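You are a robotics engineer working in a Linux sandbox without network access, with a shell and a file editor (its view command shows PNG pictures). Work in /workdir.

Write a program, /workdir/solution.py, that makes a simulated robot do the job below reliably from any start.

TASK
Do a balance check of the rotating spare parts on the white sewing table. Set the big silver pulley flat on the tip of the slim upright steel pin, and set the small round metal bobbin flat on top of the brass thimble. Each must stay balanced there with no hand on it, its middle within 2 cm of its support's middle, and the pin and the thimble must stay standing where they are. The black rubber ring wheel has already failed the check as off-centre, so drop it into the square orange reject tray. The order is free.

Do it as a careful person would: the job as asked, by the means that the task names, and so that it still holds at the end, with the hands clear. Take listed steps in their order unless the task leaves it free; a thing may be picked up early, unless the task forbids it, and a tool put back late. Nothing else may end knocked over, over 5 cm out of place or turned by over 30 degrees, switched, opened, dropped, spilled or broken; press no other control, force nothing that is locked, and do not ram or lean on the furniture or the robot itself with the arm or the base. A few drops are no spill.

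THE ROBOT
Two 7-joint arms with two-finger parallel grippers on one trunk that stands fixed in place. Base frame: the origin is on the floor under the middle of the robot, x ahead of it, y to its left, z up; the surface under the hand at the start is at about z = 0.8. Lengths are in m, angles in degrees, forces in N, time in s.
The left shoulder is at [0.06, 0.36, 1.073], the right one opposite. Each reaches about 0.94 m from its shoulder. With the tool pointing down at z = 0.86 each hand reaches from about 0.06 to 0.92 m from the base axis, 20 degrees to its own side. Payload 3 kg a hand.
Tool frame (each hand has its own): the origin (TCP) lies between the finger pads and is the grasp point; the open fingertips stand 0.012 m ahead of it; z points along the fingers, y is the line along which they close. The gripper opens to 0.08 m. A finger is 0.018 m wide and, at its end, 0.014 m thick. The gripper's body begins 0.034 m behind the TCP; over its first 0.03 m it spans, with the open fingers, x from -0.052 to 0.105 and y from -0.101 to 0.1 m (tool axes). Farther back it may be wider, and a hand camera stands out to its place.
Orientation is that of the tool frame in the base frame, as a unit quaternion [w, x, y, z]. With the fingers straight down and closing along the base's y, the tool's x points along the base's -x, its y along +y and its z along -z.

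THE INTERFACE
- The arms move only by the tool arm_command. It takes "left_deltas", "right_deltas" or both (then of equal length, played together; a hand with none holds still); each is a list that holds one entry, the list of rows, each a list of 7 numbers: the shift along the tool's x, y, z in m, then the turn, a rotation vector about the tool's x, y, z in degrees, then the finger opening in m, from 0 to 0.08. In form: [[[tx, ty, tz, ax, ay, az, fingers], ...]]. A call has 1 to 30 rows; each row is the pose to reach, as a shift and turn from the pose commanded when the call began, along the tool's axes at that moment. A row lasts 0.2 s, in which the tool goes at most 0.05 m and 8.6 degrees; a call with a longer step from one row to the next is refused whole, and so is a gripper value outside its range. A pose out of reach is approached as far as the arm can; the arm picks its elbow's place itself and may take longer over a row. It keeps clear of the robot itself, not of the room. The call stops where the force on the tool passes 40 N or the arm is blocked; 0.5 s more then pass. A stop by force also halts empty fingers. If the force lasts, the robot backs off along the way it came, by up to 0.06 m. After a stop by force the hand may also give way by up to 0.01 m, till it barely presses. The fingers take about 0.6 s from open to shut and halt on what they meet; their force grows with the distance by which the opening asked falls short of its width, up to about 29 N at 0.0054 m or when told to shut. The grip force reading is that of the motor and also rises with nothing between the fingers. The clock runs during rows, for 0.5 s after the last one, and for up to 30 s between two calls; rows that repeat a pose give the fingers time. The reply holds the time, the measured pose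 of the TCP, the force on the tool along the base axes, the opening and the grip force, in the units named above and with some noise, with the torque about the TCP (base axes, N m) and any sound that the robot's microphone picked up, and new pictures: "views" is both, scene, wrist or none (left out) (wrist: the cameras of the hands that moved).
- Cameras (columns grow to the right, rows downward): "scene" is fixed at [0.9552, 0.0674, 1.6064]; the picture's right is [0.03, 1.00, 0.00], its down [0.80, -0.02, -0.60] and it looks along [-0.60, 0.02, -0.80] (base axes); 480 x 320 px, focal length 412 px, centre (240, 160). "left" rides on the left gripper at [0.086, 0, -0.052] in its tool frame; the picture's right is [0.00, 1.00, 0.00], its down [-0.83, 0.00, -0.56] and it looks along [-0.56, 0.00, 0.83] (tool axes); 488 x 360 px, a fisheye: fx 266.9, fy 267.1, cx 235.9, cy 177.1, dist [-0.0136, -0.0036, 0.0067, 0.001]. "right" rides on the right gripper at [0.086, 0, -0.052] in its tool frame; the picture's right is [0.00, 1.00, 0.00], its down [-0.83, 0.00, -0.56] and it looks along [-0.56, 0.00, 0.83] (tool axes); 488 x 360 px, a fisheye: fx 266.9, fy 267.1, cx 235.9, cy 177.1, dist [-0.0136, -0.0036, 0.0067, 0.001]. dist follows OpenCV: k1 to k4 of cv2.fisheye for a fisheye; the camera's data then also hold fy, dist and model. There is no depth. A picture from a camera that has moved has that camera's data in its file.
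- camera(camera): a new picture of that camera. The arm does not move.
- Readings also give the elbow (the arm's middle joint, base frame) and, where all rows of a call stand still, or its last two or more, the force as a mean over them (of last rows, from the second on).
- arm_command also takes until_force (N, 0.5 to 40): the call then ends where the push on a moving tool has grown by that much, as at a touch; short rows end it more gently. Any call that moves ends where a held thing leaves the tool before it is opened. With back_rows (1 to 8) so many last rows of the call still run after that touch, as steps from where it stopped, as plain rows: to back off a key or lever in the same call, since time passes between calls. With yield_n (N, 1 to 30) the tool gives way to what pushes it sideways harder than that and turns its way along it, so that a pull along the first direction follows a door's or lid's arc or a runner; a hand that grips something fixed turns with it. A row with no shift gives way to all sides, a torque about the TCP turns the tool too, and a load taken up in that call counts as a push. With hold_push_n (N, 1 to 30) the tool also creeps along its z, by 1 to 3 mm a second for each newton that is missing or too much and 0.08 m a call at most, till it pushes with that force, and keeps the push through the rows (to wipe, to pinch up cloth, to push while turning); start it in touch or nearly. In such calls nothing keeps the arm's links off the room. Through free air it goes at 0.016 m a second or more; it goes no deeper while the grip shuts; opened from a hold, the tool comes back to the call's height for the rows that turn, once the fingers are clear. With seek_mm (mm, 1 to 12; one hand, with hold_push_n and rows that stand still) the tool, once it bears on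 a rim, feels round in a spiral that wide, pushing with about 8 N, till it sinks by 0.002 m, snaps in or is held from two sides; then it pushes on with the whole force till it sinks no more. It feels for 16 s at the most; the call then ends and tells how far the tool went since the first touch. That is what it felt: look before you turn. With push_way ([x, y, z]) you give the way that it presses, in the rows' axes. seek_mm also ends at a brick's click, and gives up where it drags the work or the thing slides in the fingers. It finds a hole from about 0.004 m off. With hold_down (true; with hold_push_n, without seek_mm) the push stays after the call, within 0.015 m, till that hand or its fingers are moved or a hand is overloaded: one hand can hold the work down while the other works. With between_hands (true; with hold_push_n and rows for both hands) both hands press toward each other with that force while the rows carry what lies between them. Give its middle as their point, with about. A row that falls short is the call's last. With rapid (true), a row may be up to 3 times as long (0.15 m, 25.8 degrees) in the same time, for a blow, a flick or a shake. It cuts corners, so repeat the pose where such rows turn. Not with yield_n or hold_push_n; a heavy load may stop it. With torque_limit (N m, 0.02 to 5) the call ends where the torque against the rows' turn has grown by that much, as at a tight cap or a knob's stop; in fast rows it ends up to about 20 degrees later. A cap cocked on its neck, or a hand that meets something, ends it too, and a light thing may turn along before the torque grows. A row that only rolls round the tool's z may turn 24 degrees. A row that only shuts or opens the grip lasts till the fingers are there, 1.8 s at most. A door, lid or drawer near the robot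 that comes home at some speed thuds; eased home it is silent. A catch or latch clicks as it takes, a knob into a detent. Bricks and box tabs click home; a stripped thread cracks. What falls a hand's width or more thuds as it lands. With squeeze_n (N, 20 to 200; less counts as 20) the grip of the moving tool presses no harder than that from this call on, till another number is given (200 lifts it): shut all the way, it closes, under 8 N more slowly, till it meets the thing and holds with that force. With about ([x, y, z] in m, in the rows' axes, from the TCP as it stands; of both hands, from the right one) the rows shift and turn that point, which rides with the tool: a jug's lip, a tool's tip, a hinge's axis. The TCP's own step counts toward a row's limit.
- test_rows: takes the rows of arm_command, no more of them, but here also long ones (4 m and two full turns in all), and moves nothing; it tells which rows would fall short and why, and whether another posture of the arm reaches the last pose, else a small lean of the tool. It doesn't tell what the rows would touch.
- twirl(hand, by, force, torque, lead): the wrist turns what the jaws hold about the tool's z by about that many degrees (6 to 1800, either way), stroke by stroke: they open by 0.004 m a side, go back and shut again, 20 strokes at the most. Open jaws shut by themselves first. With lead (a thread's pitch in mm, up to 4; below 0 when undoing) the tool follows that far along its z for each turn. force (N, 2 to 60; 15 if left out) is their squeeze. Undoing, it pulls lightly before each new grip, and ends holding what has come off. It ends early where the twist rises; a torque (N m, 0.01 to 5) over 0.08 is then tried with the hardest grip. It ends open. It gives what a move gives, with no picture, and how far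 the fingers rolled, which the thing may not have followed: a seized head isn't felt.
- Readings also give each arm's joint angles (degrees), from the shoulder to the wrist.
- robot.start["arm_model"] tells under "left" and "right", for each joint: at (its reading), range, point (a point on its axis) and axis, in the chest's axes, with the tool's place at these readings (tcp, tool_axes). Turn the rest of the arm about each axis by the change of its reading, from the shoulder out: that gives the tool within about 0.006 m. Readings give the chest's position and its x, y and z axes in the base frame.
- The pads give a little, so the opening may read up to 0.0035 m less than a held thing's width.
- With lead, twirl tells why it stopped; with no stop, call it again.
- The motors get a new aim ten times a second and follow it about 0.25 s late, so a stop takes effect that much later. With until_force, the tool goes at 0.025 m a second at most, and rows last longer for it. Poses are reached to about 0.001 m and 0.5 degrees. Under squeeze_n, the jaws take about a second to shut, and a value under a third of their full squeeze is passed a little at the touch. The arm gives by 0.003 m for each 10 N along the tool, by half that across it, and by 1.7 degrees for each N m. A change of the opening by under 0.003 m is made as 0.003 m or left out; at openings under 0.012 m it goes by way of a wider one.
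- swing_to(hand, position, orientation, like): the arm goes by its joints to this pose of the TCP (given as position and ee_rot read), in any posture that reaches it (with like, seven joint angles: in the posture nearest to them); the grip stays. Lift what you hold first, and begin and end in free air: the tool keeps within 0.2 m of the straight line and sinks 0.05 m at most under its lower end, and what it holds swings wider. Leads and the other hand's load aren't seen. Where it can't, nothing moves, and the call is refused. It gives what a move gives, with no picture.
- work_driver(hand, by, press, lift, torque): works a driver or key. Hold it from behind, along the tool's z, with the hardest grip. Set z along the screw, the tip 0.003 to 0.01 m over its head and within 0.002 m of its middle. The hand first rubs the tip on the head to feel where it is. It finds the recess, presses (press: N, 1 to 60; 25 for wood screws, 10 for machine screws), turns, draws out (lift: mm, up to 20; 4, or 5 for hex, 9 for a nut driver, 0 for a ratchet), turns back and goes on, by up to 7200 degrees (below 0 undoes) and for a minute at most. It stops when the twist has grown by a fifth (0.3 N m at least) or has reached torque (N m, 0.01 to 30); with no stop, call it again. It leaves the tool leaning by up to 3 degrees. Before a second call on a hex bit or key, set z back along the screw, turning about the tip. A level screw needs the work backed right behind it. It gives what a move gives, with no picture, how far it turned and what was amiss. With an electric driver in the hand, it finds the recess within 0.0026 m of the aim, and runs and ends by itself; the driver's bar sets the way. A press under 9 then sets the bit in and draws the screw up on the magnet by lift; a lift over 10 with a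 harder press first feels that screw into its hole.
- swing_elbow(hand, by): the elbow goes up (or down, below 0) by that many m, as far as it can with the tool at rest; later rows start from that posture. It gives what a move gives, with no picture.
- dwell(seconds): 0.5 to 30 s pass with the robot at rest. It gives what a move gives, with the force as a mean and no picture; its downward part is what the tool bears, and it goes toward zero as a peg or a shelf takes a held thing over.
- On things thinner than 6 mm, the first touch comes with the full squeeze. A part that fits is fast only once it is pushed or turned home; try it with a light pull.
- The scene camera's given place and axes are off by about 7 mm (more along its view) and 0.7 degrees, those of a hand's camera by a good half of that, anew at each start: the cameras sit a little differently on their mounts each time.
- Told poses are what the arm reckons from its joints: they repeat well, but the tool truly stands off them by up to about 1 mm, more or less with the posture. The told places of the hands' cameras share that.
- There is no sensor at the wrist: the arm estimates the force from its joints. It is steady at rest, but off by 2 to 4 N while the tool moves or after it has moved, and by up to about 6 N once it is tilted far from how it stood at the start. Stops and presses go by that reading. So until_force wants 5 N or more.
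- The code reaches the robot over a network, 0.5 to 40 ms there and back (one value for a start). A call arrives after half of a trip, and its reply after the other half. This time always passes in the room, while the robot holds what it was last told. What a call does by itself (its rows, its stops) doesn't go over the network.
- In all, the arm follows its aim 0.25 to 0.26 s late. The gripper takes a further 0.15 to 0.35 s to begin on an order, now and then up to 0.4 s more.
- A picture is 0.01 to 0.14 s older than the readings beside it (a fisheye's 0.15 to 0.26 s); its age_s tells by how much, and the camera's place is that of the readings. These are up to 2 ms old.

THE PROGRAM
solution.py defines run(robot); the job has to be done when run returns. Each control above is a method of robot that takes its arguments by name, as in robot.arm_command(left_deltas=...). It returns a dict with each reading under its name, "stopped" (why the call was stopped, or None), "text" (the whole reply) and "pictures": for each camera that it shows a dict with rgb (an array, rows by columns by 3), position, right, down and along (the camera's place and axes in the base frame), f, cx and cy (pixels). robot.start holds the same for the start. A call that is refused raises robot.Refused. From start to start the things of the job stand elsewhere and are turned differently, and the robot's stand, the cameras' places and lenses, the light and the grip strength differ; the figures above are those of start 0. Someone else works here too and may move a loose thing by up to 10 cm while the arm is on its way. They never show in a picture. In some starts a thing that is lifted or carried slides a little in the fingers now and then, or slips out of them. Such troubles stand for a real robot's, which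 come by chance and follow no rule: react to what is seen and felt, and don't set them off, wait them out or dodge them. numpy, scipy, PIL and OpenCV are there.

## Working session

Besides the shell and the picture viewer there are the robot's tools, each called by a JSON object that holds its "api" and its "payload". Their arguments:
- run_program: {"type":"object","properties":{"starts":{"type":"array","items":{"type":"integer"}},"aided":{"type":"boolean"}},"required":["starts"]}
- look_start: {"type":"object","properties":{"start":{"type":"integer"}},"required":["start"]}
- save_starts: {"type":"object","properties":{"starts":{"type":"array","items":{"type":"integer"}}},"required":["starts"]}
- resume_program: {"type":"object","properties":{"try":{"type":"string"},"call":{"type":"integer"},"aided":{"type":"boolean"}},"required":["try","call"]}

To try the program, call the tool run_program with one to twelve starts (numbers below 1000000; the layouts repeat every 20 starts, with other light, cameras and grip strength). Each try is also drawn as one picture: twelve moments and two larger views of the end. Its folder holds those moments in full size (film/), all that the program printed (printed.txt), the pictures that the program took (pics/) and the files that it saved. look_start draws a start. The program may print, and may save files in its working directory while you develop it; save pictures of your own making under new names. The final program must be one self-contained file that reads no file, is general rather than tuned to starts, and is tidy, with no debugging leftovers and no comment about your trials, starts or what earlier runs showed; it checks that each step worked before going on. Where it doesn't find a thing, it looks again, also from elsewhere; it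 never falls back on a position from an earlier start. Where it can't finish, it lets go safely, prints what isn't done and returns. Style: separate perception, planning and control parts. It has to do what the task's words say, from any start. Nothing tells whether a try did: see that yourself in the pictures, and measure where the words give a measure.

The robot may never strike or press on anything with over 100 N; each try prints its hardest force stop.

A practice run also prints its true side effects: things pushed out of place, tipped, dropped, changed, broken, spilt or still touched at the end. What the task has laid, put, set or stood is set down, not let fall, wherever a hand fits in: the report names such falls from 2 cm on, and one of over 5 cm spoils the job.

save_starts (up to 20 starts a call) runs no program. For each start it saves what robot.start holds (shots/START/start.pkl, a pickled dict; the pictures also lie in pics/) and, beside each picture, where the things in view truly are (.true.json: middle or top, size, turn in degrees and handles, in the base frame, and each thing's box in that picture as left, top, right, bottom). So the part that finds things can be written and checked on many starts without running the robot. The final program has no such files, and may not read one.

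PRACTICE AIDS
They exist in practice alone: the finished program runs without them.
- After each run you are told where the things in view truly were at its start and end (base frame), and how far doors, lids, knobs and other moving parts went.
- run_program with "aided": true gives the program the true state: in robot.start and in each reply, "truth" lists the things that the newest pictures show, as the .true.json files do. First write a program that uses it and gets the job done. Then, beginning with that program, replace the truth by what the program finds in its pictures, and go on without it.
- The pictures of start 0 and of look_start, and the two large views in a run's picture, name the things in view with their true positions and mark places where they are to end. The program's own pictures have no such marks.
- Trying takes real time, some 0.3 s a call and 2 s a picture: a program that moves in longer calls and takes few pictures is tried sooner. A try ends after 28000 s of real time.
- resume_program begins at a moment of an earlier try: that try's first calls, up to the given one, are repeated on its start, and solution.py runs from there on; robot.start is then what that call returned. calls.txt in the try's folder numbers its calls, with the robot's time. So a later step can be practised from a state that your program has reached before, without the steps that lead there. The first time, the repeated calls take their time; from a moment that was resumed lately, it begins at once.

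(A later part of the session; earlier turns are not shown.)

```bash
cd /workdir && cat > solution.py <<'EOF'
import numpy as np
from scipy.spatial.transform import Rotation
def run(robot):
    def go(rows, **k): return robot.arm_command(left_deltas=[[list(map(float, r)) for r in rows]], **k)
    def rel(r):
        w, x, y, z = r["left_ee_rot"]; A = Rotation.from_quat([x, y, z, w]).as_matrix()
        p = [t for t in r["truth"] if "pulley" in t["name"]][0]
        return (np.array(p["centre"]) - r["left_position"]) @ A
    if robot.start["left_position"][2] > 1:
        robot.swing_to(hand="left", position=[0.42, 0.3, 1.05], orientation=[0, 0, 1, 0])
        r = go([[0]*6 + [0.0776]], views="wrist")
        print([(t["name"], t["centre"], t["tilt"]) for t in r["truth"] if "pulley" in t["name"] or "die" in t["name"]])
        return
    r = go([[0]*6 + [0.0776]], views="wrist")
    for ask in (0.0, 0.0506) * 6:
        d = rel(r)
        go([[d[0], d[1], 0, 0, 0, 0, 0.0776]] * 2)
        g = go([[0]*6 + [ask]] * 3)
        a = go([[0, 0, -z, 0, 0, 0, ask] for z in (0.004, 0.012, 0.023, 0.034, 0.042, 0.046)])
        r = go([[0]*6 + [ask]], views="wrist")
        print(ask, g["left_opening"], g["left_grip_force"], (rel(r) * 1000).round(1), "LOST" if rel(r)[2] > 0.02 else "")
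        if rel(r)[2] > 0.02:
            ask = 0.0776; d = rel(r); go([[d[0], d[1], 0, 0, 0, 0, ask]] * 6)
        h = r["left_position"][2] - 0.8137
        go([[0, 0, h * k / 16, 0, 0, 0, ask] for k in range(1, 17)], until_force=6)
        r = go([[0]*6 + [0.0776]] * 3)
        r = go([[0, 0, r["left_position"][2] - 0.8135, 0, 0, 0, 0.0776]] * 2, views="wrist")
EOF
```

```text
(no output)
```

{"api": "resume_program", "payload": {"try": "020_start49818", "call": 91, "aided": true}}

```text
start 49818: the program ran to its end; ended at 167 s after 2 calls; force stops 0; side effects: none; picture: runs/022_start49818/film.png
truly, at the start (base frame, m): new small pulley middle [0.344, 0.311, 0.812], turned 130.0 degrees; press die middle [0.425, 0.213, 0.817], turned -27.0 degrees; full bobbin middle [0.331, 0.05, 0.804], turned -123.0 degrees; new thimble middle [0.417, -0.072, 0.81], turned -164.0 degrees; new winder tyre middle [0.297, -0.116, 0.803], turned 106.0 degrees; counting cup middle [0.569, 0.001, 0.817], turned 75.0 degrees; spoon middle [0.72, 0.209, 0.804], turned -90.0 degrees; corner lockstitch machine table drawer middle [0.46, -0.119, 0.71], slid to 0.0 (shut 0.0, open 0.172); corner lockstitch machine tension knob middle [0.906, -0.088, 0.95], turned to 90.0 degrees (shut 0.0, open 180.0); corner lockstitch machine foot lifter middle [0.879, 0.025, 0.913], turned to 70.0 degrees (shut 0.0, open 70.0)
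truly, at the end (base frame, m): new small pulley middle [0.425, 0.213, 0.846], turned 120.0 degrees; full bobbin middle [0.416, -0.072, 0.825], turned -141.0 degrees; new thimble middle [0.417, -0.072, 0.811], turned -164.0 degrees; new winder tyre middle [0.567, 0.0, 0.807], turned 134.0 degrees; counting cup middle [0.569, 0.001, 0.817], turned 75.0 degrees; spoon middle [0.72, 0.209, 0.804], turned -90.0 degrees
truly, parts that move: corner lockstitch machine table drawer slides from 0 (shut) to 172 (open) mm: 0 at the start, 0 to 0 on the way, 0 at the end; corner lockstitch machine tension knob turns from 0 (shut) to 180 (open) degrees: 90 at the start, 90 to 90 on the way, 90 at the end; corner lockstitch machine foot lifter turns from 0 (shut) to 70 (open) degrees: 70 at the start, 70 to 70 on the way, 70 at the end; corner lockstitch machine slide plate slides from 0 (shut) to 45 (open) mm: 0 at the start, 0 to 0 on the way, 0 at the end; corner lockstitch machine presser foot slides from 0 (shut) to 12 (open) mm: 12 at the start, 12 to 12 on the way, 12 at the end
[('new small pulley', [0.425, 0.213, 0.846], 0), ('press die', [0.425, 0.213, 0.817], 0)]
```

{"api": "resume_program", "payload": {"try": "016_start3404", "call": 106, "aided": true}}

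```text
start 3404: the program ran to its end; ended at 335 s after 86 calls; force stops 0; side effects: none; picture: runs/023_start3404/film.png
truly, at the start (base frame, m): new small pulley middle [0.404, 0.148, 0.812], turned 41.0 degrees; press die middle [0.364, 0.031, 0.817], turned -102.0 degrees; full bobbin middle [0.43, 0.257, 0.804], turned -121.0 degrees; new thimble middle [0.544, 0.21, 0.81], turned 144.0 degrees; new winder tyre middle [0.442, -0.106, 0.803], turned 104.0 degrees; counting cup middle [0.329, -0.151, 0.817], turned 78.0 degrees; spoon middle [0.77, 0.158, 0.804], turned -90.0 degrees; corner lockstitch machine table drawer middle [0.51, -0.119, 0.71], slid to 0.0 (shut 0.0, open 0.172)
truly, at the end (base frame, m): new small pulley middle [0.415, 0.119, 0.812], turned 41.0 degrees; press die middle [0.364, 0.031, 0.817], turned -102.0 degrees; full bobbin middle [0.544, 0.21, 0.825], turned -122.0 degrees; new thimble middle [0.544, 0.21, 0.811], turned 144.0 degrees; new winder tyre middle [0.329, -0.15, 0.807], turned 93.0 degrees; counting cup middle [0.329, -0.151, 0.817], turned 78.0 degrees; corner lockstitch machine table drawer middle [0.51, -0.119, 0.71], slid to 0.0 (shut 0.0, open 0.172); spoon middle [0.77, 0.158, 0.804], turned -90.0 degrees
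truly, parts that move: corner lockstitch machine table drawer slides from 0 (shut) to 172 (open) mm: 0 at the start, 0 to 0 on the way, 0 at the end
0.0 0.0574 44.1 [0.1 0.4 0.9] 
0.0506 0.0574 43.6 [0.1 0.4 1.7] 
0.0 0.0574 44.3 [-1.  -0.2  1.8] 
0.0506 0.0574 43.2 [0.  0.2 1.4] 
0.0 0.0574 43.8 [0.8 0.2 1.7] 
0.0506 0.0574 43.3 [-1.5  0.4 47.3] LOST
0.0 0.0574 43.9 [ 0.  -0.   6.9] 
0.0506 0.0574 43.5 [ 0.2 -0.2  2.5] 
0.0 0.0574 43.9 [-0.2  0.1  0.7] 
0.0506 0.0574 44.0 [-0.8  0.1  1.6] 
0.0 0.0574 43.9 [ 0.  -0.3  1.6] 
0.0506 0.0574 43.0 [0.3 0.1 1.5]
```

```bash
cd /workdir && cp dev/final_b.py solution.py && md5sum solution.py
```

```text
382694399d3ec2902180274e28bd4829  solution.py
```

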